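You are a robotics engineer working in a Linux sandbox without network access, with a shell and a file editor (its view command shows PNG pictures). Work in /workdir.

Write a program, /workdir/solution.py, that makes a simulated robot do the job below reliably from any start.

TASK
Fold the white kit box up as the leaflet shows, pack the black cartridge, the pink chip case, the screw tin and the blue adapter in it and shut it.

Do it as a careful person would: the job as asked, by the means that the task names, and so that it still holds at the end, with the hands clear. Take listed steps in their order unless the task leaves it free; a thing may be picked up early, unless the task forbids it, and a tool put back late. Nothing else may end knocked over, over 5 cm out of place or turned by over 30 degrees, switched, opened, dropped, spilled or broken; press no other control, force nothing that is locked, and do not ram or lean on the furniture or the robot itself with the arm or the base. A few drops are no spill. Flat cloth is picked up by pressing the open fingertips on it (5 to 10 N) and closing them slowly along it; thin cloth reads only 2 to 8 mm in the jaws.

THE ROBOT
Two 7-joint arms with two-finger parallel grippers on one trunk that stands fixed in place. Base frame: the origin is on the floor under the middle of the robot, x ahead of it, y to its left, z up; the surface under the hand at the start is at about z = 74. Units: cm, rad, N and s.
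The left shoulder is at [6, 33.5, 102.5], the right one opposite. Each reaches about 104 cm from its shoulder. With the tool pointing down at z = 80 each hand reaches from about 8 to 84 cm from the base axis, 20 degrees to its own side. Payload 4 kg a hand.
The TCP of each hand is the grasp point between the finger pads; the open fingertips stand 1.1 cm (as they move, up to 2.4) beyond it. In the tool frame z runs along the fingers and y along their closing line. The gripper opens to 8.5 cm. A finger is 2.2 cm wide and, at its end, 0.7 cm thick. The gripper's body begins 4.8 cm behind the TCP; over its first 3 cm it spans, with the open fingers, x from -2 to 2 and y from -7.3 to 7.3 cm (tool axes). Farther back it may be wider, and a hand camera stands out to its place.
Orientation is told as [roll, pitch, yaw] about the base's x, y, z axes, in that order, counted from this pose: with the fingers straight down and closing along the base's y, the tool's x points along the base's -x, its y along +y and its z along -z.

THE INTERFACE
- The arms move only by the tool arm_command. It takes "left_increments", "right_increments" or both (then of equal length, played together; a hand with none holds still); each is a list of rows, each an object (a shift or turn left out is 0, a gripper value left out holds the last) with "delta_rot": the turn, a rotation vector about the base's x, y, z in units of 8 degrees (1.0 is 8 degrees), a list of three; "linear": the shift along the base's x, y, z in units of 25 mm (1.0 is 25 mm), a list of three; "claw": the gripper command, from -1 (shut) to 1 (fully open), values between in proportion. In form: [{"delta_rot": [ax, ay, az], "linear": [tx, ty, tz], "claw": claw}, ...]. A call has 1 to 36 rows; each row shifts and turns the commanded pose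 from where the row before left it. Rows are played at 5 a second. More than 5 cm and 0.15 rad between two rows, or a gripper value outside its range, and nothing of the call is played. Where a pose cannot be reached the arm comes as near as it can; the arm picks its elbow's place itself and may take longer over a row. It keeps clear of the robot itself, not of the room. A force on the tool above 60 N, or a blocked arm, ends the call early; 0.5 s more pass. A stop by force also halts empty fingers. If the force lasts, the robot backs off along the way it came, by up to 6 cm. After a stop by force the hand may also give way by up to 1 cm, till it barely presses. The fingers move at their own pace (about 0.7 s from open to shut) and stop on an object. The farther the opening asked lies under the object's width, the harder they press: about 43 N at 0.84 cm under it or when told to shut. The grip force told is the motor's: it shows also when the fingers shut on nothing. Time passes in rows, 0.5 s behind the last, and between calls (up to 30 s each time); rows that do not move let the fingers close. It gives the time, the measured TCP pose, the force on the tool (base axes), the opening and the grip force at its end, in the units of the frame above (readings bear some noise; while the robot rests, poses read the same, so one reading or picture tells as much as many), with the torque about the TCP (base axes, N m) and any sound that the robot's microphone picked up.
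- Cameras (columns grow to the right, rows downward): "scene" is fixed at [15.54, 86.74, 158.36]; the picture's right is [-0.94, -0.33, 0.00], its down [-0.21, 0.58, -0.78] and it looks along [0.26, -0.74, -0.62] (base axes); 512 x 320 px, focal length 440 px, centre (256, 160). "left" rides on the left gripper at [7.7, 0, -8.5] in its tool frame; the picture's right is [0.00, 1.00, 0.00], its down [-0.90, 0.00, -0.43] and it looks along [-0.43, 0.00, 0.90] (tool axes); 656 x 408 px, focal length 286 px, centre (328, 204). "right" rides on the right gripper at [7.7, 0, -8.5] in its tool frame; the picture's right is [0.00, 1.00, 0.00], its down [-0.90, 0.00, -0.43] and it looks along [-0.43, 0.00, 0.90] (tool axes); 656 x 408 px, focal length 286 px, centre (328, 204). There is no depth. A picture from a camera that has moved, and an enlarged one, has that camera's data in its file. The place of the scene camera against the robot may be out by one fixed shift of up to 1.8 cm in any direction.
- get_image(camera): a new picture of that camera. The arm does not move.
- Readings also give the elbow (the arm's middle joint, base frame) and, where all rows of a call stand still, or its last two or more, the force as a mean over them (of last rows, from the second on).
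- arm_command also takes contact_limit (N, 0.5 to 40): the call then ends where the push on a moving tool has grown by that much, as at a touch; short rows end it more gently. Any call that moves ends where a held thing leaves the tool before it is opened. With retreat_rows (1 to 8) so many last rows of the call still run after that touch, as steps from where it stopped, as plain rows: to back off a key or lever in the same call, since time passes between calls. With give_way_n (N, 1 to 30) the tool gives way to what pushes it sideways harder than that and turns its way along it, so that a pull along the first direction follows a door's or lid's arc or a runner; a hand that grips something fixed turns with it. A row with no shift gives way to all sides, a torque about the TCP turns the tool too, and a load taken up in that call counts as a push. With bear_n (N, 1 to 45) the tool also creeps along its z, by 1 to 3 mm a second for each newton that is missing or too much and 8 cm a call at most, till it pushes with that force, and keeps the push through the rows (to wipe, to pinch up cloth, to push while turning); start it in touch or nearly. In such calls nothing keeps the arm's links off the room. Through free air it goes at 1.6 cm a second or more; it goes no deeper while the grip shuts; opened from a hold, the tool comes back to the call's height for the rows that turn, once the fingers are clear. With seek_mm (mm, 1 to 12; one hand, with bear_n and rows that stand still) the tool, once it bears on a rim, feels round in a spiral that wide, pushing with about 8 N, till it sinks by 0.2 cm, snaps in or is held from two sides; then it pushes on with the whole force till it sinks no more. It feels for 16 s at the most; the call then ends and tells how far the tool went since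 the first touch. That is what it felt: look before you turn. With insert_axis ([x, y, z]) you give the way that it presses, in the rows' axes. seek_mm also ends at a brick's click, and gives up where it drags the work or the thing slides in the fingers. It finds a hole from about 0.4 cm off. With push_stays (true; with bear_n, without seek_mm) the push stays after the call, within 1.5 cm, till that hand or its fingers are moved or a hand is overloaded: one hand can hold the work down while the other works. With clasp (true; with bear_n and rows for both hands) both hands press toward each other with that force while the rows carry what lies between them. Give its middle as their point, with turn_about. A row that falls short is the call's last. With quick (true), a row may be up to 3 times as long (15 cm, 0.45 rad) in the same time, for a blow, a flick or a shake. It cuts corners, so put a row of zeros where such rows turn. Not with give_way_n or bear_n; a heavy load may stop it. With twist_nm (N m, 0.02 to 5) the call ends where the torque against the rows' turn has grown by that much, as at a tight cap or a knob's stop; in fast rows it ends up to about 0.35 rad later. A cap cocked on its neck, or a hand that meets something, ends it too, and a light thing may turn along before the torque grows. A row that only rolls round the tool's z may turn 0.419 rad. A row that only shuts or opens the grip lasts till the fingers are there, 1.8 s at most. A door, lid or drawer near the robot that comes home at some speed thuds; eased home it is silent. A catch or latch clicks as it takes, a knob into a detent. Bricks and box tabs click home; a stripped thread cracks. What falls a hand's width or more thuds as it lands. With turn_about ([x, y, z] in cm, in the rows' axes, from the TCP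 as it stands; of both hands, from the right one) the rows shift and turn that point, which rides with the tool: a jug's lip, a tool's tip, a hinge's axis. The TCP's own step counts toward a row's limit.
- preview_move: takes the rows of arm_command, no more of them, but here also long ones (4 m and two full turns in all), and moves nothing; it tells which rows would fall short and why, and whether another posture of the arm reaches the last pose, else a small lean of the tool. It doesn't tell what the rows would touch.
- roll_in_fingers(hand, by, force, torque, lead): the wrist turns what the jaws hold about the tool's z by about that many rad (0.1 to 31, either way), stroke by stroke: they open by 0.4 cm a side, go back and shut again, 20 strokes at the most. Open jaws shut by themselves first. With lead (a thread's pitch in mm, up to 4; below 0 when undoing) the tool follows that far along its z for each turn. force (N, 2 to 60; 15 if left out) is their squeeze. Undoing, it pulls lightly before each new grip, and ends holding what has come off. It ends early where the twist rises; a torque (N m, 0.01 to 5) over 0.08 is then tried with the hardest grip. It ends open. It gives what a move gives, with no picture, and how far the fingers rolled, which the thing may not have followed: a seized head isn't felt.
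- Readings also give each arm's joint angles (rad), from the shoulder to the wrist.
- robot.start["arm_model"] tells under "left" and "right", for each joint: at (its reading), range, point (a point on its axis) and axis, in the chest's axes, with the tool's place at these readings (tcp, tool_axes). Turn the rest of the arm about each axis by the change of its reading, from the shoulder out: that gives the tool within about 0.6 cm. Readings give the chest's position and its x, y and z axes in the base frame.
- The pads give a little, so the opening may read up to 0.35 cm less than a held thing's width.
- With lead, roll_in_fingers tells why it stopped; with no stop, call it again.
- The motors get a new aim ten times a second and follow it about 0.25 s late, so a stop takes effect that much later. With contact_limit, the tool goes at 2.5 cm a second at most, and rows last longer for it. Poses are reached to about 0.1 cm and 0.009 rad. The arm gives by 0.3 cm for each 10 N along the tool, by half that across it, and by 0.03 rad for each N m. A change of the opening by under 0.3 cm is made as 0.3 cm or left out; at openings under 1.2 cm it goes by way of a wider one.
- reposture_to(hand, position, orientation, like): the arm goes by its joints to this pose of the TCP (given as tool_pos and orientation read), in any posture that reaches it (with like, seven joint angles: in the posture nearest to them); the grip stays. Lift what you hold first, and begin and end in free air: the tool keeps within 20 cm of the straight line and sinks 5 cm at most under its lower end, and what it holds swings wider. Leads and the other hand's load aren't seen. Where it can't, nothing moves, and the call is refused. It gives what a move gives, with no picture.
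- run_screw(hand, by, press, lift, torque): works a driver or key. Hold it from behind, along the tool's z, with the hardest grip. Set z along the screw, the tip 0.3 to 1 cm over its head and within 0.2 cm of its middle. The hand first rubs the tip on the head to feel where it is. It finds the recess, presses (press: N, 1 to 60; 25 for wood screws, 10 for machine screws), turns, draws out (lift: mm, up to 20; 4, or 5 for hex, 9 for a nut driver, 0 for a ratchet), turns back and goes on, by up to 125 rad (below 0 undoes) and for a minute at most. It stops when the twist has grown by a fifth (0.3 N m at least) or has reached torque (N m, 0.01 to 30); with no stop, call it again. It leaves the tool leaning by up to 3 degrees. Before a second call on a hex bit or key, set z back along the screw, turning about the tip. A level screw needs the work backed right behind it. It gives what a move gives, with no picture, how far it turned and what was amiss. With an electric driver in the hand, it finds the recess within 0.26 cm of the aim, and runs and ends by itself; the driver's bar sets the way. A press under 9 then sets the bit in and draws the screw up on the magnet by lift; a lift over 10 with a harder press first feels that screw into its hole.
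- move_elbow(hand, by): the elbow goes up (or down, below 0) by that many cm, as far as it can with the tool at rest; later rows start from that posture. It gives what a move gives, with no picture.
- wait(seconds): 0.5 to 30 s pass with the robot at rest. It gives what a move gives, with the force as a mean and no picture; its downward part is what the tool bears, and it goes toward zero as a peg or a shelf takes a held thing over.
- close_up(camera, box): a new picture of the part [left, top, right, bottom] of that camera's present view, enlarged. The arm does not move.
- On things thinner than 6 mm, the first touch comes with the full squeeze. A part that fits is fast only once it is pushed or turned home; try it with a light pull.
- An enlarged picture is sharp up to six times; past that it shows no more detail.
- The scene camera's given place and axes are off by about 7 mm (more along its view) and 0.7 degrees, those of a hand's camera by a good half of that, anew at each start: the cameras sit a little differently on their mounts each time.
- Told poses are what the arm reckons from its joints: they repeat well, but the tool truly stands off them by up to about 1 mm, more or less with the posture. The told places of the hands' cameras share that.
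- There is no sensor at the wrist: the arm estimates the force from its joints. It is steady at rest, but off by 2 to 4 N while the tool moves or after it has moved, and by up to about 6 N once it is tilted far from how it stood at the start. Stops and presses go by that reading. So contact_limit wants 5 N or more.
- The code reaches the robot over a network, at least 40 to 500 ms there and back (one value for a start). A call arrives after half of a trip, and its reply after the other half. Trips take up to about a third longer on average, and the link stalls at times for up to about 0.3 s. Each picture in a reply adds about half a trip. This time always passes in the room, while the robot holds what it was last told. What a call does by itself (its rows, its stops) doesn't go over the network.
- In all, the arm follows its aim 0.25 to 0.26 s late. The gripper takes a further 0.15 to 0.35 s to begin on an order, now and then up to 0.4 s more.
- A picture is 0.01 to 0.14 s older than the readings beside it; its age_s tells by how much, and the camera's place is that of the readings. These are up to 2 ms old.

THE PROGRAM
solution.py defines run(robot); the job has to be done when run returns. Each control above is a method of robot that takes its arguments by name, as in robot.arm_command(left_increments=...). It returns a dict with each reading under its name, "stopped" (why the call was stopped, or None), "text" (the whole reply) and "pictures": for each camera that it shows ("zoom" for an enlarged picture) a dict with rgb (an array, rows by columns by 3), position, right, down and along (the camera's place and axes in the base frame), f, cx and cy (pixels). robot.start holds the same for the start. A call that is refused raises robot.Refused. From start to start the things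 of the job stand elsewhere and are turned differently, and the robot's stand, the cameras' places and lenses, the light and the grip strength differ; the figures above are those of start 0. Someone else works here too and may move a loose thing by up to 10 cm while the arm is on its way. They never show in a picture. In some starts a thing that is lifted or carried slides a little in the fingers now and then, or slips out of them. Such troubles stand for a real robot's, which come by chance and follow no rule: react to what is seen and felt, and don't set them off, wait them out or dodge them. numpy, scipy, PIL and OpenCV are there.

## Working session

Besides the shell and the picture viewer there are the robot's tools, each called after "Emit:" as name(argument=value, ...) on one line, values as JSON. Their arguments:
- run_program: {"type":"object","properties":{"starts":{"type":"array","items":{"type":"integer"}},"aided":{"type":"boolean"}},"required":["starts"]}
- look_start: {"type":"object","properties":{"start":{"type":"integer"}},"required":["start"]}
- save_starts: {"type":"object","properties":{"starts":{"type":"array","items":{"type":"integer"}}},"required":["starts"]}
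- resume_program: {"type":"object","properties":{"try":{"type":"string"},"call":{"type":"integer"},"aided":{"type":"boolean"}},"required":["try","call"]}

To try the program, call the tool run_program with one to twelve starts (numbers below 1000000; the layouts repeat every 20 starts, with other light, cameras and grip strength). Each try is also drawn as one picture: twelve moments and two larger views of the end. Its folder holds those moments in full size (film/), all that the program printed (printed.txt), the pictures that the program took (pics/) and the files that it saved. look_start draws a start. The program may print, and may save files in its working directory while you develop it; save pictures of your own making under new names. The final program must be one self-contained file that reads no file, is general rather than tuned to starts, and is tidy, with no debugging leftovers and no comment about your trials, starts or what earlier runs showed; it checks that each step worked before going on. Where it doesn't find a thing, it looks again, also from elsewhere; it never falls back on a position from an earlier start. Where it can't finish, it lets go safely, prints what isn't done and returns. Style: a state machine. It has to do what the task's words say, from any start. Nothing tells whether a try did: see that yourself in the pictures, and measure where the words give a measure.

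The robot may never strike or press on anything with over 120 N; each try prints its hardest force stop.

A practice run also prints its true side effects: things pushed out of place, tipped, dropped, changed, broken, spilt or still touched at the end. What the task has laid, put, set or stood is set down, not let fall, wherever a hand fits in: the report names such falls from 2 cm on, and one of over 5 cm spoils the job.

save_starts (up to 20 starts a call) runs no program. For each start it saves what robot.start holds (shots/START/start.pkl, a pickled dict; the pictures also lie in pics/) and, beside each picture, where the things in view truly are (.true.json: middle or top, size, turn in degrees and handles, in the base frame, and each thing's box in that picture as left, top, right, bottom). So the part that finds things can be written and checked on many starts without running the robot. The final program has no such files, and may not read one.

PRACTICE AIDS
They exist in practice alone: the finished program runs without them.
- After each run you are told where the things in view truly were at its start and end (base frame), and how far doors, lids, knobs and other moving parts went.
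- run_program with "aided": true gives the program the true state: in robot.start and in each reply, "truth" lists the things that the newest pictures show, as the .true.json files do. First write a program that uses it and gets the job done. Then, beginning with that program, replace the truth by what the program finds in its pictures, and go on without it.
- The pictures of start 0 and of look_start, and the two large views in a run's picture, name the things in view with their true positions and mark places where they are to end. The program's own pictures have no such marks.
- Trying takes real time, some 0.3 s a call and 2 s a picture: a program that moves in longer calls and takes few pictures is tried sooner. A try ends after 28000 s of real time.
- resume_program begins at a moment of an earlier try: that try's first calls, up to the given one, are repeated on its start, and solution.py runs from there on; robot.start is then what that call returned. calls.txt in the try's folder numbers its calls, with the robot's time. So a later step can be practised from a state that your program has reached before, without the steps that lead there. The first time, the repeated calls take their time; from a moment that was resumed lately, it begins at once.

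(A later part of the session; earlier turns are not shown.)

```bash
cd /workdir && wc -l src/*.py keep/src072/*.py
```

```text
    66 src/1_base.py
   258 src/2_arms.py
   136 src/3_box.py
   624 src/4_eyes.py
   252 src/5_plan.py
   308 src/6_stance.py
   333 src/7_job.py
   101 src/dev.py
    32 src/stub.py
    66 keep/src072/1_base.py
   258 keep/src072/2_arms.py
   136 keep/src072/3_box.py
   624 keep/src072/4_eyes.py
   248 keep/src072/5_plan.py
   266 keep/src072/6_stance.py
   324 keep/src072/7_job.py
   101 keep/src072/dev.py
    32 keep/src072/stub.py
  4165 total
```

```bash
cd /workdir && cat src/7_job.py
```

```text
# ------------------------------------------------------------------------------------- the job

class Job:
    """The state machine. Each state does its step and names the next; `decide` goes by what is seen."""

    ATTEMPTS = {'move a part aside': 10, 'fold a side': 7, 'fold ears': 6, 'roll the front wall': 4, 'slide the box': 6,
                'fold a wing': 6, "lift the lid's edge": 4, 'raise the lid': 4, 'pack a part': 16, 'shut the lid': 4,
                'survey': 12}
    # For each step: the lines that have to be in reach, and where the fingers need room.
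    NEEDS = {'fold a side': ((), SIDE_FINGER_AREA), 'fold ears': (TRAY_LINES, []),
             'roll the front wall': (TRAY_LINES[2:], FRONT_FINGER_AREA), "lift the lid's edge": (LID_LINES, LID_FINGER_AREA),
             'raise the lid': (LID_LINES[1:], LID_FINGER_AREA), 'fold a wing': (WING_LINES, []),
             'pack a part': (LID_LINES[2:], []), 'shut the lid': (LID_LINES[3:], [])}

    def __init__(self, robot):
        self.arms = Arms(robot)
        self.box = Box()
        self.eyes = Eyes(robot, self.arms, self.box)
        self.parts = self.eyes.parts
        self.plan = Planner(self.arms, self.box, self.parts, self.eyes.table)
        self.subject = None         # the panel, side, part or goal that the present state works on
        self.held = None            # (hand, part, width) while a part is in the fingers
        self.tried = dict.fromkeys([*self.ATTEMPTS, *PARTS], 0)
        self.states = {'survey': self.survey, 'decide': self.decide,
                       'move a part aside': self.move_aside, 'fold a side': self.fold_side, 'fold ears': self.fold_ears,
                       'roll the front wall': self.roll_front_wall, 'slide the box': self.slide_box,
                       'fold a wing': self.fold_wing, "lift the lid's edge": self.lift_lid_edge, 'raise the lid': self.raise_lid,
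                       'pack a part': self.pack, 'shut the lid': self.shut, 'draw back': self.draw_back}

    def run(self):
        state = 'survey'
        while state != 'done':
            if state in self.ATTEMPTS:
                self.tried[state] += 1
                if self.tried[state] > self.ATTEMPTS[state]:
                    return self.give_up(state)
            try:
                state = self.states[state]()
            except Trouble as trouble:
                print(f'{state}: {trouble}')
                state = 'survey'

    # ---- what is seen, and what follows from it

    @property
    def height(self):
        return HIGH_HOVER if self.box.top() > HOVER - 3 else HOVER

    def packed(self, name):
        return name in self.parts and self.box.holds(self.parts[name])

    def survey(self):
        """At the start, and after any trouble: free the hands and look at everything anew."""
        self.let_go()
        self.eyes.survey()
        return 'decide'

    def next_step(self):
        """The first step of the leaflet that is still to be done, and its subject."""
        angle, box = self.box.angle, self.box
        if not box.front_locked():
            for side in HANDS:
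                if angle[side + ' side'] < 70:
                    return 'fold a side', side
            for side in HANDS[::-1]:
                if min(angle[side + ' front ear'], angle[side + ' back ear']) < 68:
                    return 'fold ears', side
            return 'roll the front wall', None
        if box.lid_down() and angle['lid flap'] < 15:
            return "lift the lid's edge", None
        if angle['back wall'] < 38:
            return 'raise the lid', None
        for side in HANDS:
            if angle[side + ' lid wing'] < 82 and angle['back wall'] + angle['lid'] < 115:
                return 'fold a wing', side
        for name in PARTS:
            if not self.packed(name):
                return 'pack a part', name
        return 'draw back' if box.is_shut() else 'shut the lid', None

    def decide(self):
        """Choose the next step, but first make room for it and bring the box within reach."""
        state, self.subject = self.next_step()
        if state not in self.NEEDS:
            return state
        lines, finger_area = self.NEEDS[state]
        goal = self.plan.box_pose(lines, finger_area)
        blocking = [name for name in self.parts if self.plan.in_the_way(name, goal, finger_area)]
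        if state == 'pack a part' and self.subject in self.parts:
            costs = [self.plan.grip(self.subject, self.plan.gates(), packing)[0] for packing in (True, False)]
            blocking += [self.subject] * int(costs[0] > max(costs[1] + 1, 4))
        if blocking:
            self.subject = blocking[0], goal
            return 'move a part aside'
        if length(goal - self.box.pose) > 0:
            self.subject = goal
            return 'slide the box'
        return state

    def confirm(self, pose, shift=1.5):
        """Look whether the box still lies where it was taken to be."""
        self.eyes.look()
        if length(self.box.pose[:2] - pose[:2]) > shift or abs(wrap(self.box.pose[2] - pose[2])) > 4 * shift:
            raise Trouble('the box is no longer where it was')

    # ---- folding

    def stance_for(self, name):
        return Stance(self.arms, self.box, name, self.plan.pusher(name))

    def take_stance(self, name, pusher_at, holder_at, lean, force, pusher_z=0.0):
        stance = self.stance_for(name)
        stance.approach(pusher_at, holder_at)
        if name == 'front wall':
            self.arms.swing_elbow_out(stance.holder)
        self.confirm(stance.frame)
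        stance.descend((pusher_at, max(pusher_z, 1.0)), (holder_at, 1.8, lean))
        stance.bear_down(force, None if pusher_z else pusher_at)
        self.confirm(stance.frame, 1.0)
        return stance

    def leave(self, stance, expected, height=HOVER + 3):
        """Lift both hands and look at the creases that have been worked on."""
        stance.withdraw(height)
        self.eyes.look(expected)
        return 'decide'

    def fold_side(self):
        side = self.subject
        stance = self.take_stance(side + ' side', SIDE_HEIGHT + 1, -8.2, 25, 28)
        stance.fold_side()
        return self.leave(stance, {side + ' side': 82, side + ' front ear': -10, side + ' back ear': -10})

    def fold_ears(self):
        side = self.subject
        stance = self.take_stance(side + ' ears', 3.0, -8.2, 25, 22, pusher_z=6.0)
        for end, ear in ((SIDE[side], ' front ear'), (-SIDE[side], ' back ear')):
            if self.box.angle[side + ear] < 68:
                stance.fold_ear(end, self.box.angle[side + ' side'])
        return self.leave(stance, {side + ' side': 80, side + ' front ear': 82, side + ' back ear': 82})

    def roll_front_wall(self):
        stance = self.take_stance('front wall', FLOOR_U + WALL + WALL_TOP + INNER_WALL + 1, -3.5, 20, 28)
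        if self.box.angle['wall top'] + self.box.angle['inner wall'] > 80:
            stance.right_front_wall()
        else:
            if self.box.front_edge_height() < 1.3:
                stance.crease_wall_top()
            stance.curl_front_wall()
        stance.lock_front_wall()
        return self.leave(stance, LOCKED)

    def lift_lid_edge(self):
        """Bend the flap's edge just off the table, so that a finger can raise the lid by it."""
        stance = self.take_stance('lid flap', FLAP + 1, -8.5, 20, 24)
        stance.lift_edge(0, FLAP, 40, 1.6)
        stance.let_down(0, FLAP, 40)
        return self.leave(stance, {'lid flap': 26})

    def raise_lid(self):
        stance = self.stance_for('lid')
        stance.approach(FLAP_U + FLAP + 1, -6.85)
        self.confirm(stance.frame)
        stance.descend((FLAP_U + FLAP + 1, 1.0), (-6.85, 6.1, 30))
        stance.brace()
        stance.raise_lid()
        stance.release_brace()
        return self.leave(stance, {'back wall': 46, 'lid': 35, 'lid flap': 28}, HIGH_HOVER)

    def fold_wing(self):
        wing = self.subject + ' lid wing'
        stance = self.stance_for(wing)
        stance.hover(stance.at_wing(stance.on_lid(9.4)[0], 0, 3.0, HIGH_HOVER, 5.0, 0), stance.pose(stance.holder, -8.2, HIGH_HOVER), HIGH_HOVER)
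        self.confirm(stance.frame)
        stance.frame = self.box.pose.copy()
        stance.come_down({stance.pusher: stance.at_wing(stance.on_lid(9.4)[0], 0, 3.0, 17.5, 5.0), stance.holder: stance.pose(stance.holder, -8.2, 1.8, 25)})
        stance.bear_down(28)
        self.confirm(stance.frame, 1.0)
        stance.frame = self.box.pose.copy()
        if self.box.angle[wing] < 55:
            stance.swing_wing()
        stance.press_wing()
        return self.leave(stance, {wing: 94}, HIGH_HOVER)

    def shut(self):
        stance = self.stance_for('shutting')
        stance.approach(17, -8, HIGH_HOVER)
        self.confirm(stance.frame)
        stance.descend((14.5, 4.6, 35), (-6.85, 6.1, 30))
        stance.brace()
        self.confirm(stance.frame, 1.0)
        stance.bring_lid_over(self.box.angle['back wall'], self.box.angle['lid'])
        stance.release_brace()
        stance.roll_lid(72)
        self.box.angle.update({'back wall': 90, 'lid': 72, 'left back ear': 90, 'right back ear': 90})
        self.confirm(stance.frame)
        stance.tuck_flap(min(self.box.angle['lid flap'], 54))
        self.box.angle['lid flap'] = 90
        self.eyes.look({'lid': 83})
        if self.box.angle['lid'] < 76:
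            raise Trouble('the flap has not gone in')
        stance.press_lid()
        return self.leave(stance, {'back wall': 89, 'lid': 92}, HIGH_HOVER)

    def slide_box(self):
        """Take the box by a standing wall and slide it over the table."""
        arms, start = self.arms, self.box.pose.copy()
        hand, path, gap = self.plan.slide(self.subject)
        arms.travel({hand: altered(path[0], z=self.height)}, self.height, start[1])
        self.confirm(start, 0.8)
        arms.make_way(hand, path)
        arms.lower({hand: path[0]})
        arms.set_gap(hand, gap)
        try:
            arms.move({hand: [altered(pose, gap=gap) for pose in path]}, step=1.0, turn=2.5, dwell=0.4)
        finally:
            turn = arms.pose[hand][3] - path[0][3]
            self.eyes.move_box(np.r_[placed([*arms.pose[hand][:2], turn], start[:2] - path[0][:2]), start[2] + wrap(turn)])
        arms.set_gap(hand, path[-1][5])
        return self.look_back(hand)

    # ---- the parts

    def aim(self, hand, name, grip):
        """Look at a part from close by and set the grip on it."""
        self.eyes.look()
        if name not in self.eyes.in_sight:
            raise Trouble(f'the {name} is not in sight')
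        aimed = follow_part(grip, name, self.parts[name])
        if length(aimed[:2] - grip[:2]) > 2 or abs(wrap(aimed[3] - grip[3])) > 15:
            raise Trouble(f'the {name} is no longer where it was')
        return aimed

    def pick(self, name, goals, for_packing):
        """Go to a part, look at it once more from close by, take it and bring it low over the table to one of the goals."""
        arms, height = self.arms, self.height
        _, hand, grip, width = self.plan.grip(name, goals, for_packing)
        arms.travel({hand: altered(grip, z=height)}, height, self.box.pose[1])
        arms.move({hand: [altered(grip, z=7.0)]}, dwell=0.2)
        grip = self.aim(hand, name, grip)
        arms.lower({hand: altered(grip, z=grip[2] + 2.2)})
        grip = self.aim(hand, name, grip)
        arms.lower({hand: grip})
        arms.set_gap(hand, width - 1.0)
        way = self.plan.way(name, hand, arms.pose[hand], goals, self.plan.obstacles(name))[1]
        self.held = hand, name, width
        del self.parts[name]
        picture = self.eyes.hold_picture(hand, name)
        self.carry(way)
        return hand, picture

    def carry(self, path):
        hand, name, width = self.held
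        if self.arms.gap(hand) > width - 0.6:
            self.arms.make_way(hand, path)
            self.arms.move({hand: path}, step=2.0, dwell=0.2)
        if abs(self.arms.gap(hand) - width + 0.1) > 0.4:
            raise Trouble(f'the {name} is not in the fingers')

    def set_down(self):
        """Lower what is held until it bears, open the fingers a little and draw them out."""
        arms, (hand, name, width) = self.arms, self.held
        pose = arms.pose[hand]
        if arms.gap(hand) > width - 0.6:
            self.parts[name] = np.r_[pose[:2], pose[3] + 90 * (width > PARTS[name][0][0])]
            lowest = GRIP_HEIGHT + FINGER * abs(sin(pose[4])) + CARD * self.packed(name) - 0.2
            arms.move({hand: [altered(pose, z=lowest)]}, step=0.5, dwell=0.2, touch=8, exact=False)
            arms.set_gap(hand, max(arms.gap(hand), width) + 0.8)
        self.held = None
        arms.move({hand: [altered(arms.pose[hand], z=max(arms.pose[hand][2], 3.5))]}, step=1.0, exact=False)

    def move_aside(self):
        name, goal = self.subject
        hand, _ = self.pick(name, [self.plan.parking(name, goal)], False)
        self.set_down()
        return self.look_back(hand)

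    def pack(self):
        name, arms, box = self.subject, self.arms, self.box
        if name not in self.parts:
            print(f'The {name} is not in sight.')
            return 'survey'
        hand, picture = self.pick(name, self.plan.gates(), True)
        gate = arms.pose[hand]
        turn = arms.roll_to(hand, altered(gate, azimuth=box.pose[2] + 180))
        self.carry([altered(gate, azimuth=gate[3] + share * turn) for share in (0.5, 1)])
        self.confirm(box.pose.copy(), 3)
        self.tried[name] += 1
        if self.eyes.has_slid(hand, name, picture) and self.tried[name] < 4:
            raise Trouble(f'the {name} has slid in the fingers')
        slot = self.plan.slot(name)
        over = altered(arms.pose[hand], z=GRIP_HEIGHT + FRONT_RIM[1] + 0.38)
        self.carry([over, altered(over, x=slot[0], y=slot[1], azimuth=box.pose[2] + 180)])
        self.confirm(box.pose.copy(), 0.7)
        self.set_down()
        return self.look_back(hand)

    def look_back(self, hand):
        self.arms.lift(self.height, [hand])
        self.eyes.look()
        return 'decide'

    # ---- the end

    def draw_back(self):
        self.arms.lift(HIGH_HOVER)
        print('The box is folded, packed and shut.')
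        return 'done'

    def let_go(self):
        """Set down whatever a hand holds, and open a hand that is shut on the box."""
        if self.held:
            self.set_down()
        for hand in HANDS:
            if 0 < self.arms.pose[hand][5] < 1:
                self.arms.set_gap(hand, 3.0)

    def give_up(self, state):
        try:
            self.let_go()
            self.arms.lift(HIGH_HOVER)
        except Trouble as trouble:
            print(f'The hands could not be drawn back: {trouble}')
        if self.box.pose is None:
            print('Not done: the box was not found, so nothing is folded, packed or shut.')
            return
        missing = [name for name in PARTS if not self.packed(name)]
        print(f"Not done: gave up at '{state}'. The next step would be to {self.next_step()[0]}; "
              f"not packed: {', '.join(missing) or 'nothing'}; the lid is {'' if self.box.is_shut() else 'not '}shut.")


def run(robot):
    Job(robot).run()
```

```bash
cd /workdir && cat src/1_base.py src/2_arms.py src/3_box.py
```

```text
"""Fold the flat kit box, pack its four parts and shut it.

Lengths are in cm, angles in degrees, heights above the table. The box frame has its origin
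in the middle of the box's floor, u toward the lid and v to the left of that.

A hand's pose is (x, y, z, azimuth, lean, gap): where its fingertips are, the direction in which
its camera stands out, how far its body leans that way, and how far the fingers are open.
"""
from contextlib import suppress
from itertools import product

import cv2
import numpy as np
from scipy.spatial.transform import Rotation

TABLE = 74.0
HANDS = ('left', 'right')
SIDE = {'left': 1, 'right': -1}
OTHER = {'left': 'right', 'right': 'left'}


class Trouble(Exception):
    """A step did not go as it should."""


def sin(degrees):
    return np.sin(np.radians(degrees))


def cos(degrees):
    return np.cos(np.radians(degrees))


def heading(degrees):
    return np.stack([cos(degrees), sin(degrees)], -1)


def bearing(vector):
    return np.degrees(np.arctan2(vector[..., 1], vector[..., 0]))


def wrap(degrees, period=360):
    return (degrees + period / 2) % period - period / 2


def length(vector):
    return np.linalg.norm(vector, axis=-1)


def placed(pose, points):
    """Points of the frame (x, y, turn) in the base frame; any further coordinate stays."""
    pose, points = np.asarray(pose, float), np.asarray(points, float)
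    c, s = cos(pose[..., 2]), sin(pose[..., 2])
    u, v = points[..., 0], points[..., 1]
    x, y = pose[..., 0] + c * u - s * v, pose[..., 1] + s * u + c * v
    rest = [np.broadcast_to(points[..., k], x.shape) for k in range(2, points.shape[-1])]
    return np.stack([x, y] + rest, -1)


def local(pose, points):
    """Base-frame points (x, y) in the frame (x, y, turn)."""
    pose = np.asarray(pose, float)
    offset = np.asarray(points, float)[..., :2] - pose[..., :2]
    return placed(pose * [0, 0, -1], offset)


# ------------------------------------------------------------------------------------ the arms

FINGER = 1.1            # half the width of a finger
FULL_GAP = 8.5
TIP_TO_WRIST = 33.35
UPPER_ARM, FOREARM = 42.1, 31.4
SHOULDER = {hand: np.array([6.0, 33.5 * SIDE[hand], 102.5 - TABLE]) for hand in HANDS}
TOOL_DOWN = np.diag([-1.0, 1.0, -1.0])
ELBOW_SWING = np.array([-0.55, 0, -1, 0, 0.75, 0, -0.6])    # how the joints turn as an elbow swings outward


def tool_axes(azimuth, lean):
    c, s, cl, sl = cos(azimuth), sin(azimuth), cos(lean), sin(lean)
    return np.array([[cl * c, s, -sl * c], [cl * s, -c, -sl * s], [-sl, 0.0, -cl]])


def tip_beyond_tcp(gap):
    return np.sqrt(5.75 ** 2 - (gap / 2 - 0.56) ** 2) - 3.32


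def tool_up(pose):
    azimuth, lean = pose[..., 3], pose[..., 4]
    return np.stack([sin(lean) * cos(azimuth), sin(lean) * sin(azimuth), cos(lean)], -1)


def wrist_of(pose):
    return pose[..., :3] + TIP_TO_WRIST * tool_up(pose)


def elbow_of(hand, pose):
    """Where the elbow settles for a pose: above the line to the wrist and a little outward."""
    span = wrist_of(pose) - SHOULDER[hand]
    distance = length(span)[..., None]
    along = span / distance
    foot = np.minimum((distance ** 2 + UPPER_ARM ** 2 - FOREARM ** 2) / (2 * distance), UPPER_ARM)
    out = np.array([0.0, 0.3 * SIDE[hand], 1.0])
    out = out - (along @ out)[..., None] * along
    return SHOULDER[hand] + foot * along + np.sqrt(UPPER_ARM ** 2 - foot ** 2) * out / length(out)[..., None]


def strain(hand, pose):
    """0 for a pose that the arm takes with ease; it grows as the arm nears its limits."""
    wrist = wrist_of(pose)
    distance = length(wrist - SHOULDER[hand])
    forearm = elbow_of(hand, pose) - wrist
    bend = np.degrees(np.arccos(np.clip(np.sum(forearm * tool_up(pose), -1) / length(forearm), -1, 1)))
    excess = [distance - 69.5, 27.5 - distance, (bend - 106) / 3, 15 - length(wrist[..., :2])]
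    return np.maximum(excess, 0).sum(0)


def room_between(poses):
    """How near the middle lines of the two arms come to each other, with the hands in these poses."""
    joints = {hand: (SHOULDER[hand], elbow_of(hand, pose), wrist_of(pose), pose[..., :3]) for hand, pose in poses.items()}
    rooms = []
    for hand, (_, elbow, wrist, _) in joints.items():
        other = joints[OTHER[hand]]
        for point, (start, end) in product((wrist, (wrist + elbow) / 2), zip(other, other[1:])):
            share = np.sum((point - start) * (end - start), -1) / length(end - start) ** 2
            rooms.append(length(point - start - np.clip(share, 0, 1)[..., None] * (end - start)))
    return np.min(rooms, 0)


def roll_room(hand, pose):
    """How far the hand is from the end of its roll, where its camera points at the elbow."""
    return np.abs(wrap(pose[..., 3] - bearing(elbow_of(hand, pose) - wrist_of(pose))))


def within_reach(hand, pose):
    """The pose, drawn toward the shoulder at the same height if it lies too far out."""
    span = wrist_of(pose) - SHOULDER[hand]
    share = min(np.sqrt(72 ** 2 - span[2] ** 2) / length(span[:2]), 1)
    return pose + np.r_[(share - 1) * span[:2], 0, 0, 0, 0]


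def altered(pose, **values):
    pose = np.array(pose, float)
    for key, value in values.items():
        pose[('x', 'y', 'z', 'azimuth', 'lean', 'gap').index(key)] = value
    return pose


class Arms:
    """Moves the fingertips along straight lines and keeps track of what has been commanded."""

    def __init__(self, robot):
        self.robot = robot
        self.reading = robot.start
        self.pose, self.sent = {}, {}
        self.missed = {hand: [] for hand in HANDS}      # poses at which a hand fell short
        self.clicks = 0
        for hand in HANDS:
            self.adopt_reading(hand, min(self.gap(hand), FULL_GAP))

    def gap(self, hand):
        return float(self.reading[hand + '_grip_width'])

    def force(self, hand):
        return np.array(self.reading[hand + '_force'], float)

    def tcp(self, hand):
        axes = Rotation.from_euler('xyz', self.reading[hand + '_orientation']).as_matrix() @ TOOL_DOWN
        return np.array(self.reading[hand + '_tool_pos']) - [0, 0, TABLE], axes

    def tip(self, hand):
        point, axes = self.tcp(hand)
        return point + axes[:, 2] * tip_beyond_tcp(self.gap(hand))

    def strain(self, hand, pose):
        """A pose's strain, and more of it near where this hand has fallen short before."""
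        offsets = [length(wrist_of(pose) - wrist_of(missed)) + 0.05 * np.abs(wrap(pose[..., 3] - missed[3]))
                   for missed in self.missed[hand]]
        return strain(hand, pose) + sum(5 * np.maximum(1 - offset / 14, 0) for offset in offsets)

    def adopt_reading(self, hand, gap):
        point, axes = self.sent[hand] = self.tcp(hand)
        azimuth = np.degrees(np.arctan2(axes[0, 1], -axes[1, 1]))
        lean = np.degrees(np.arcsin(-axes[2, 0]))
        self.pose[hand] = np.r_[point + axes[:, 2] * tip_beyond_tcp(gap), azimuth, lean, gap]

    def row_to(self, hand, pose):
        axes = tool_axes(pose[3], pose[4])
        point = pose[:3] - axes[:, 2] * tip_beyond_tcp(pose[5])
        last_point, last_axes = self.sent[hand]
        self.pose[hand], self.sent[hand] = pose, (point, axes)
        turn = np.degrees(Rotation.from_matrix(axes @ last_axes.T).as_rotvec())
        return {'linear': ((point - last_point) / 2.5).tolist(), 'delta_rot': (turn / 8).tolist(),
                'claw': float(np.clip(2 * pose[5] / FULL_GAP - 1, -1, 1))}

    def move(self, paths, step=3.0, dwell=0.0, touch=None, turn=8.0, exact=True):
        """Lead each hand through its list of poses, by `step` cm and `turn` degrees a row.

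        The lists are played together. With `touch` (N) the move ends at a contact and returns True.
        Unless it has to be `exact`, it may also end where a hand falls short of a pose.
        """
        last = {hand: self.pose[hand] for hand in paths}
        track = []
        for index in range(max(len(path) for path in paths.values())):
            change = {}
            for hand, path in paths.items():
                change[hand] = np.array(path[min(index, len(path) - 1)], float) - last[hand]
                change[hand][3] = wrap(change[hand][3])
            count = max(max(length(c[:3]) / step, length(c[3:5]) / turn, 1) for c in change.values())
            count = int(np.ceil(count - 1e-6))
            track += [{hand: last[hand] + change[hand] * k / count for hand in paths} for k in range(1, count + 1)]
            last = track[-1]
        track += [last] * int(round(5 * dwell))
        options = {'contact_limit': touch} if touch else {}
        for first in range(0, len(track), 36):
            rows = {hand + '_increments': [self.row_to(hand, poses[hand]) for poses in track[first:first + 36]]
                    for hand in paths}
            if self.play(rows, options, exact):
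                return True
        return False

    def play(self, rows, options, exact):
        hands = [hand for hand in HANDS if hand + '_increments' in rows]
        try:
            self.reading = self.robot.arm_command(**rows, **options)
        except self.robot.Refused as refusal:
            for hand in hands:
                self.adopt_reading(hand, self.pose[hand][5])
            raise Trouble(f'a move was refused ({refusal})')
        text, stopped = self.reading['text'], self.reading['stopped']
        self.clicks += sum(line.count('click') for line in text.splitlines() if line.startswith('heard'))
        short = [hand for hand in hands if f'{hand} hand out of reach' in text]
        for hand in hands if stopped or short else ():
            self.adopt_reading(hand, self.pose[hand][5])
        if short and exact:
            self.missed[short[0]].append(self.pose[short[0]])
            raise Trouble(f'the {short[0]} hand could not reach its pose')
        if stopped and not options:
            raise Trouble(f'a move was stopped ({stopped})')
        return bool(stopped or short)

    def lower(self, goals, touch=10):
        """Go down slowly to these poses, at which nothing should touch the hands."""
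        if self.move({hand: [goal] for hand, goal in goals.items()}, step=0.5, dwell=0.2, touch=touch):
            raise Trouble('a hand met something on its way down')

    def set_gap(self, hand, gap):
        self.move({hand: [altered(self.pose[hand], gap=gap)]}, dwell=0.8)

    def lift(self, height, hands=HANDS):
        """Draw the hands straight up; one after the other where the arms are in each other's way."""
        for group in [hands] + 2 * [[hand] for hand in hands]:
            low = [hand for hand in group if self.pose[hand][2] < height - 0.3]
            if low:
                self.move({hand: [altered(self.pose[hand], z=height)] for hand in low}, step=3.0, exact=False)
                self.catch_up(low)
        if min(self.pose[hand][2] for hand in hands) < 7:
            raise Trouble('a hand cannot be lifted clear')

    def catch_up(self, hands):
        """Go on from where these free hands are, if that is not where they were sent."""
        for hand in hands:
            if length(self.tcp(hand)[0] - self.sent[hand][0]) > 0.3:
                self.adopt_reading(hand, self.pose[hand][5])

    def swing_elbow_out(self, hand):
        """Take an elbow that points inward out of the other arm's way, with the hand staying where it is."""
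        joints = np.array(self.reading[hand + '_joint angles'])
        if joints[2] > -0.25:
            like = joints + (joints[2] + 0.6) * ELBOW_SWING
            with suppress(self.robot.Refused):
                self.reading = self.robot.reposture_to(hand=hand, position=self.reading[hand + '_tool_pos'],
                                                       orientation=self.reading[hand + '_orientation'], like=like.tolist())
                self.adopt_reading(hand, self.pose[hand][5])

    def last_joint(self, hand, goal, turn):
        """The angle that the hand's last joint will have when it has gone to a pose with this turn."""
        elbow = np.array(self.reading[hand + '_elbow']) - [0, 0, TABLE]
        swing = wrap(bearing(elbow_of(hand, goal) - wrist_of(goal)) - bearing(elbow - wrist_of(self.pose[hand])))
        return np.degrees(self.reading[hand + '_joint angles'][6]) - SIDE[hand] * (turn - swing)

    def roll_to(self, hand, goal):
        """The turn that brings the hand to a pose without passing the end of its last joint."""
        turn = wrap(goal[3] - self.pose[hand][3])
        joint = self.last_joint(hand, goal, turn)
        return turn - SIDE[hand] * (wrap(joint - 12) + 12 - joint)

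    def waiting_pose(self, hand, poses, height):
        """An easy pose for this hand that leaves the other one room to go through these poses."""
        now, side = self.pose[hand], SIDE[hand]
        aside = max(np.max(side * np.array(poses)[:, 1]) + 32, side * now[1], 10)
        pose = altered(now, x=np.clip(now[0], 36, 52), y=side * aside, z=max(now[2], height), lean=0)
        joint = self.last_joint(hand, pose, 0)
        return altered(pose, azimuth=now[3] + side * (joint - np.clip(joint, -120, 120)))

    def make_way(self, hand, poses):
        """Take the other hand out of the way if this one would come near it in these poses."""
        other = OTHER[hand]
        goal = self.waiting_pose(other, poses, self.pose[other][2])
        if abs(goal[1] - self.pose[other][1]) > 3:
            self.move({other: [goal]}, step=4.4)

    def travel(self, goals, height, middle):
        """Bring the hands over to new poses at a safe height, turning them on their own sides.

        `middle` is the y that divides these sides. A hand without a goal waits on its side.
        """
        self.lift(height)
        goals = {hand: within_reach(hand, np.array(goal, float)) for hand, goal in goals.items()}
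        paths = {}
        for hand in HANDS:
            now, side = self.pose[hand], SIDE[hand]
            goal = goals[hand] if hand in goals else self.waiting_pose(hand, [(0, middle), goals[OTHER[hand]][:2]], height)
            turn = self.roll_to(hand, goal)
            start, end = (np.array([np.clip(pose[0], 36, 56), side * max(side * middle + 22, side * pose[1]),
                                    max(pose[2], height), now[3] + turned, 0, goal[5]])
                          for pose, turned in ((now, np.clip(turn, -15, 15)), (goal, turn)))
            near = abs(turn) < 20 and length(goal[:2] - now[:2]) < 8
            paths[hand] = [] if near else list(np.linspace(start, end, 4)) if hand in goals else [goal]
            paths[hand] += [goal]
        self.move(paths, step=4.4, dwell=0.2, exact=False)
        self.catch_up(HANDS)
        if any(length(self.pose[hand][:3] - goal[:3]) > 1 or abs(wrap(self.pose[hand][3] - goal[3])) > 10
               for hand, goal in goals.items()):
            self.move({hand: [path[-1]] for hand, path in paths.items()}, dwell=0.2)
# ------------------------------------------------------------------------------------- the box

CARD = 0.3              # thickness of the card
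WALL = 4.3              # from a wall's foot crease to its top crease
FLOOR_U, FLOOR_V = 7.41, 8.65
SIDE_HEIGHT = 4.35
EAR_U = 7.06
WALL_TOP, INNER_WALL = 0.69, 4.15
LID, LID_V = 13.81, 8.22
WING, FLAP = 3.5, 3.44
FLAP_U = FLOOR_U + WALL + LID
FRONT_RIM = (-7.06, 4.6)    # u and height of the finished front wall's top


def mirrored(outline):
    return [(u, -v) for u, v in outline[::-1]]


def symmetric(outline):
    return outline + mirrored(outline)


def make_panels():
    """name: (parent, point on its crease, crease axis, outline), all as they lie in the flat blank."""
    panels = {
        'floor': (None, (0, 0), (0, 1), symmetric([(7.41, 8.65), (-7.41, 8.65)])),
        'front wall': ('floor', (-7.41, 0), (0, 1), symmetric([(-7.41, 8.9), (-11.71, 8.9)])),
        'wall top': ('front wall', (-11.71, 0), (0, 1), symmetric([(-11.71, 8.45), (-12.4, 8.45)])),
        'inner wall': ('wall top', (-12.4, 0), (0, 1), symmetric([(-12.4, 8.45), (-16.55, 8.2)])),
        'back wall': ('floor', (7.41, 0), (0, -1), symmetric([(11.71, 8.72), (7.41, 8.72)])),
        'lid': ('back wall', (11.71, 0), (0, -1), symmetric([(25.52, 8.25), (11.71, 8.25)])),
        'lid flap': ('lid', (25.52, 0), (0, -1), symmetric([(28.95, 6.6), (25.52, 7.8)]))}
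    for side in HANDS:
        sign = SIDE[side]
        flip = list if sign > 0 else mirrored
        panels[side + ' side'] = ('floor', (0, sign * FLOOR_V), (sign, 0),
                                  flip([(-7.06, 8.65), (7.06, 8.65), (7.06, 13.0), (-7.06, 13.0)]))
        panels[side + ' front ear'] = (side + ' side', (-EAR_U, 0), (0, 1), flip(
            [(-7.06, 9.0), (-7.06, 12.85), (-10.7, 12.85), (-12.7, 11.85), (-12.7, 9.0)]))
        panels[side + ' back ear'] = (side + ' side', (EAR_U, 0), (0, -1), flip(
            [(7.06, 9.0), (12.15, 9.0), (12.15, 11.85), (10.15, 12.85), (7.06, 12.85)]))
        panels[side + ' lid wing'] = ('lid', (0, sign * LID_V), (sign, 0), flip(
            [(12.35, 8.22), (24.95, 8.22), (23.55, 11.72), (16.3, 11.72), (14.0, 10.5), (13.1, 9.75), (12.5, 8.95)]))
    return panels


PANELS = make_panels()
CREASES = list(PANELS)[1:]
LOCKED = {'left side': 90, 'right side': 90, 'left front ear': 90, 'right front ear': 90,
          'front wall': 89, 'wall top': 88, 'inner wall': 91}


def panel_frames(angle):
    """name: (rotation, shift) that take a panel from its place in the blank to its place in the box."""
    frames = {}
    for name, (parent, point, axis, _) in PANELS.items():
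        outer, shift = frames[parent] if parent else (np.eye(3), np.array([0, 0, CARD / 2]))
        cross = np.array([[0, 0, axis[1]], [0, 0, -axis[0]], [-axis[1], axis[0], 0]])
        turn = np.eye(3) + sin(angle[name]) * cross + (1 - cos(angle[name])) * cross @ cross
        point = np.array([*point, 0.0])
        frames[name] = outer @ turn, shift + outer @ (point - turn @ point)
    return frames


def along_path(corners, spacing):
    """Points on the straight lines through these corners, at most `spacing` apart."""
    corners = np.asarray(corners, float)
    legs = [np.linspace(a, b, int(length((b - a)[:3]) / spacing) + 1, endpoint=False) for a, b in zip(corners, corners[1:])]
    return np.concatenate(legs + [corners[-1:]])


class Box:
    """What is known of the box: its pose (x, y, turn) and the angle of each crease."""

    def __init__(self, pose=None, angle=()):
        self.pose = pose
        self.angle = {**dict.fromkeys(PANELS, 0.0), **dict(angle)}

    def points(self):
        """Points on the edges of all panels, in the box frame."""
        return np.concatenate([along_path(PANELS[name][3] + PANELS[name][3][:1], 0.8) @ turn[:, :2].T + shift
                               for name, (turn, shift) in panel_frames(self.angle).items()])

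    def top(self):
        return self.points()[:, 2].max()

    def holds(self, part):
        return bool(self.front_locked() and np.all(np.abs(local(self.pose, part)) < [6.5, 8]))

    def front_edge_height(self):
        slopes = np.cumsum([self.angle[name] for name in ('front wall', 'wall top', 'inner wall')])
        return sin(slopes) @ [WALL, WALL_TOP, INNER_WALL] + 4 * (slopes[-1] > 90)

    def front_locked(self):
        return self.angle['front wall'] > 80 and self.angle['wall top'] + self.angle['inner wall'] > 165

    def lid_down(self):
        return self.angle['back wall'] + self.angle['lid'] < 30

    def is_shut(self):
        return self.angle['back wall'] > 82 and self.angle['back wall'] + self.angle['lid'] > 174


def lid_point(back, lid, reach):
    """(u, z) on the lid's outer face, `reach` from its crease, at these angles of back wall and lid."""
    crease = np.array([FLOOR_U, CARD / 2]) + WALL * heading(back)
    return crease + reach * heading(back + lid) + CARD / 2 * heading(back + lid - 90)


def flap_edge(back, lid, flap):
    """(u, z) of the flap's outer edge, at these angles of back wall, lid and flap."""
    slopes = np.cumsum([back, lid, flap])
    return np.dot([WALL, LID, FLAP], heading(slopes)) + [FLOOR_U, CARD / 2] + CARD / 2 * heading(slopes[-1] - 90)


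def curl_point(front, curl, reach):
    """(-u, z) of a finger's lower edge that bears on the inner wall, `reach` from its crease.

    `front` is the front wall's angle, and `curl` how much further the inner wall is turned.
    """
    inner = front + curl
    crease = (np.array([FLOOR_U, CARD / 2]) + WALL * heading(front)
              + WALL_TOP * heading(front + min(90, 0.7 * curl)) + CARD / 2 * heading(inner - 90))
    point, edge = crease + reach * heading(inner), crease + INNER_WALL * heading(inner)
    return max(point[0], edge[0]), point[1]


# The parts: width (across which they are gripped), length, height, and their place (u, v) in the box.
PARTS = {'black cartridge': ((4.6, 5.8, 1.8), (-2.5, 3.0)),
         'pink chip case': ((3.8, 5.6, 2.0), (3.4, -3.5)),
         'screw tin': ((4.4, 4.4, 2.1), (3.5, 3.1)),
         'blue adapter': ((3.4, 5.4, 1.7), (-2.8, -3.6))}
ROUND_PART = 'screw tin'
GRIP_HEIGHT = 0.5       # of the fingertips above a part's foot
```

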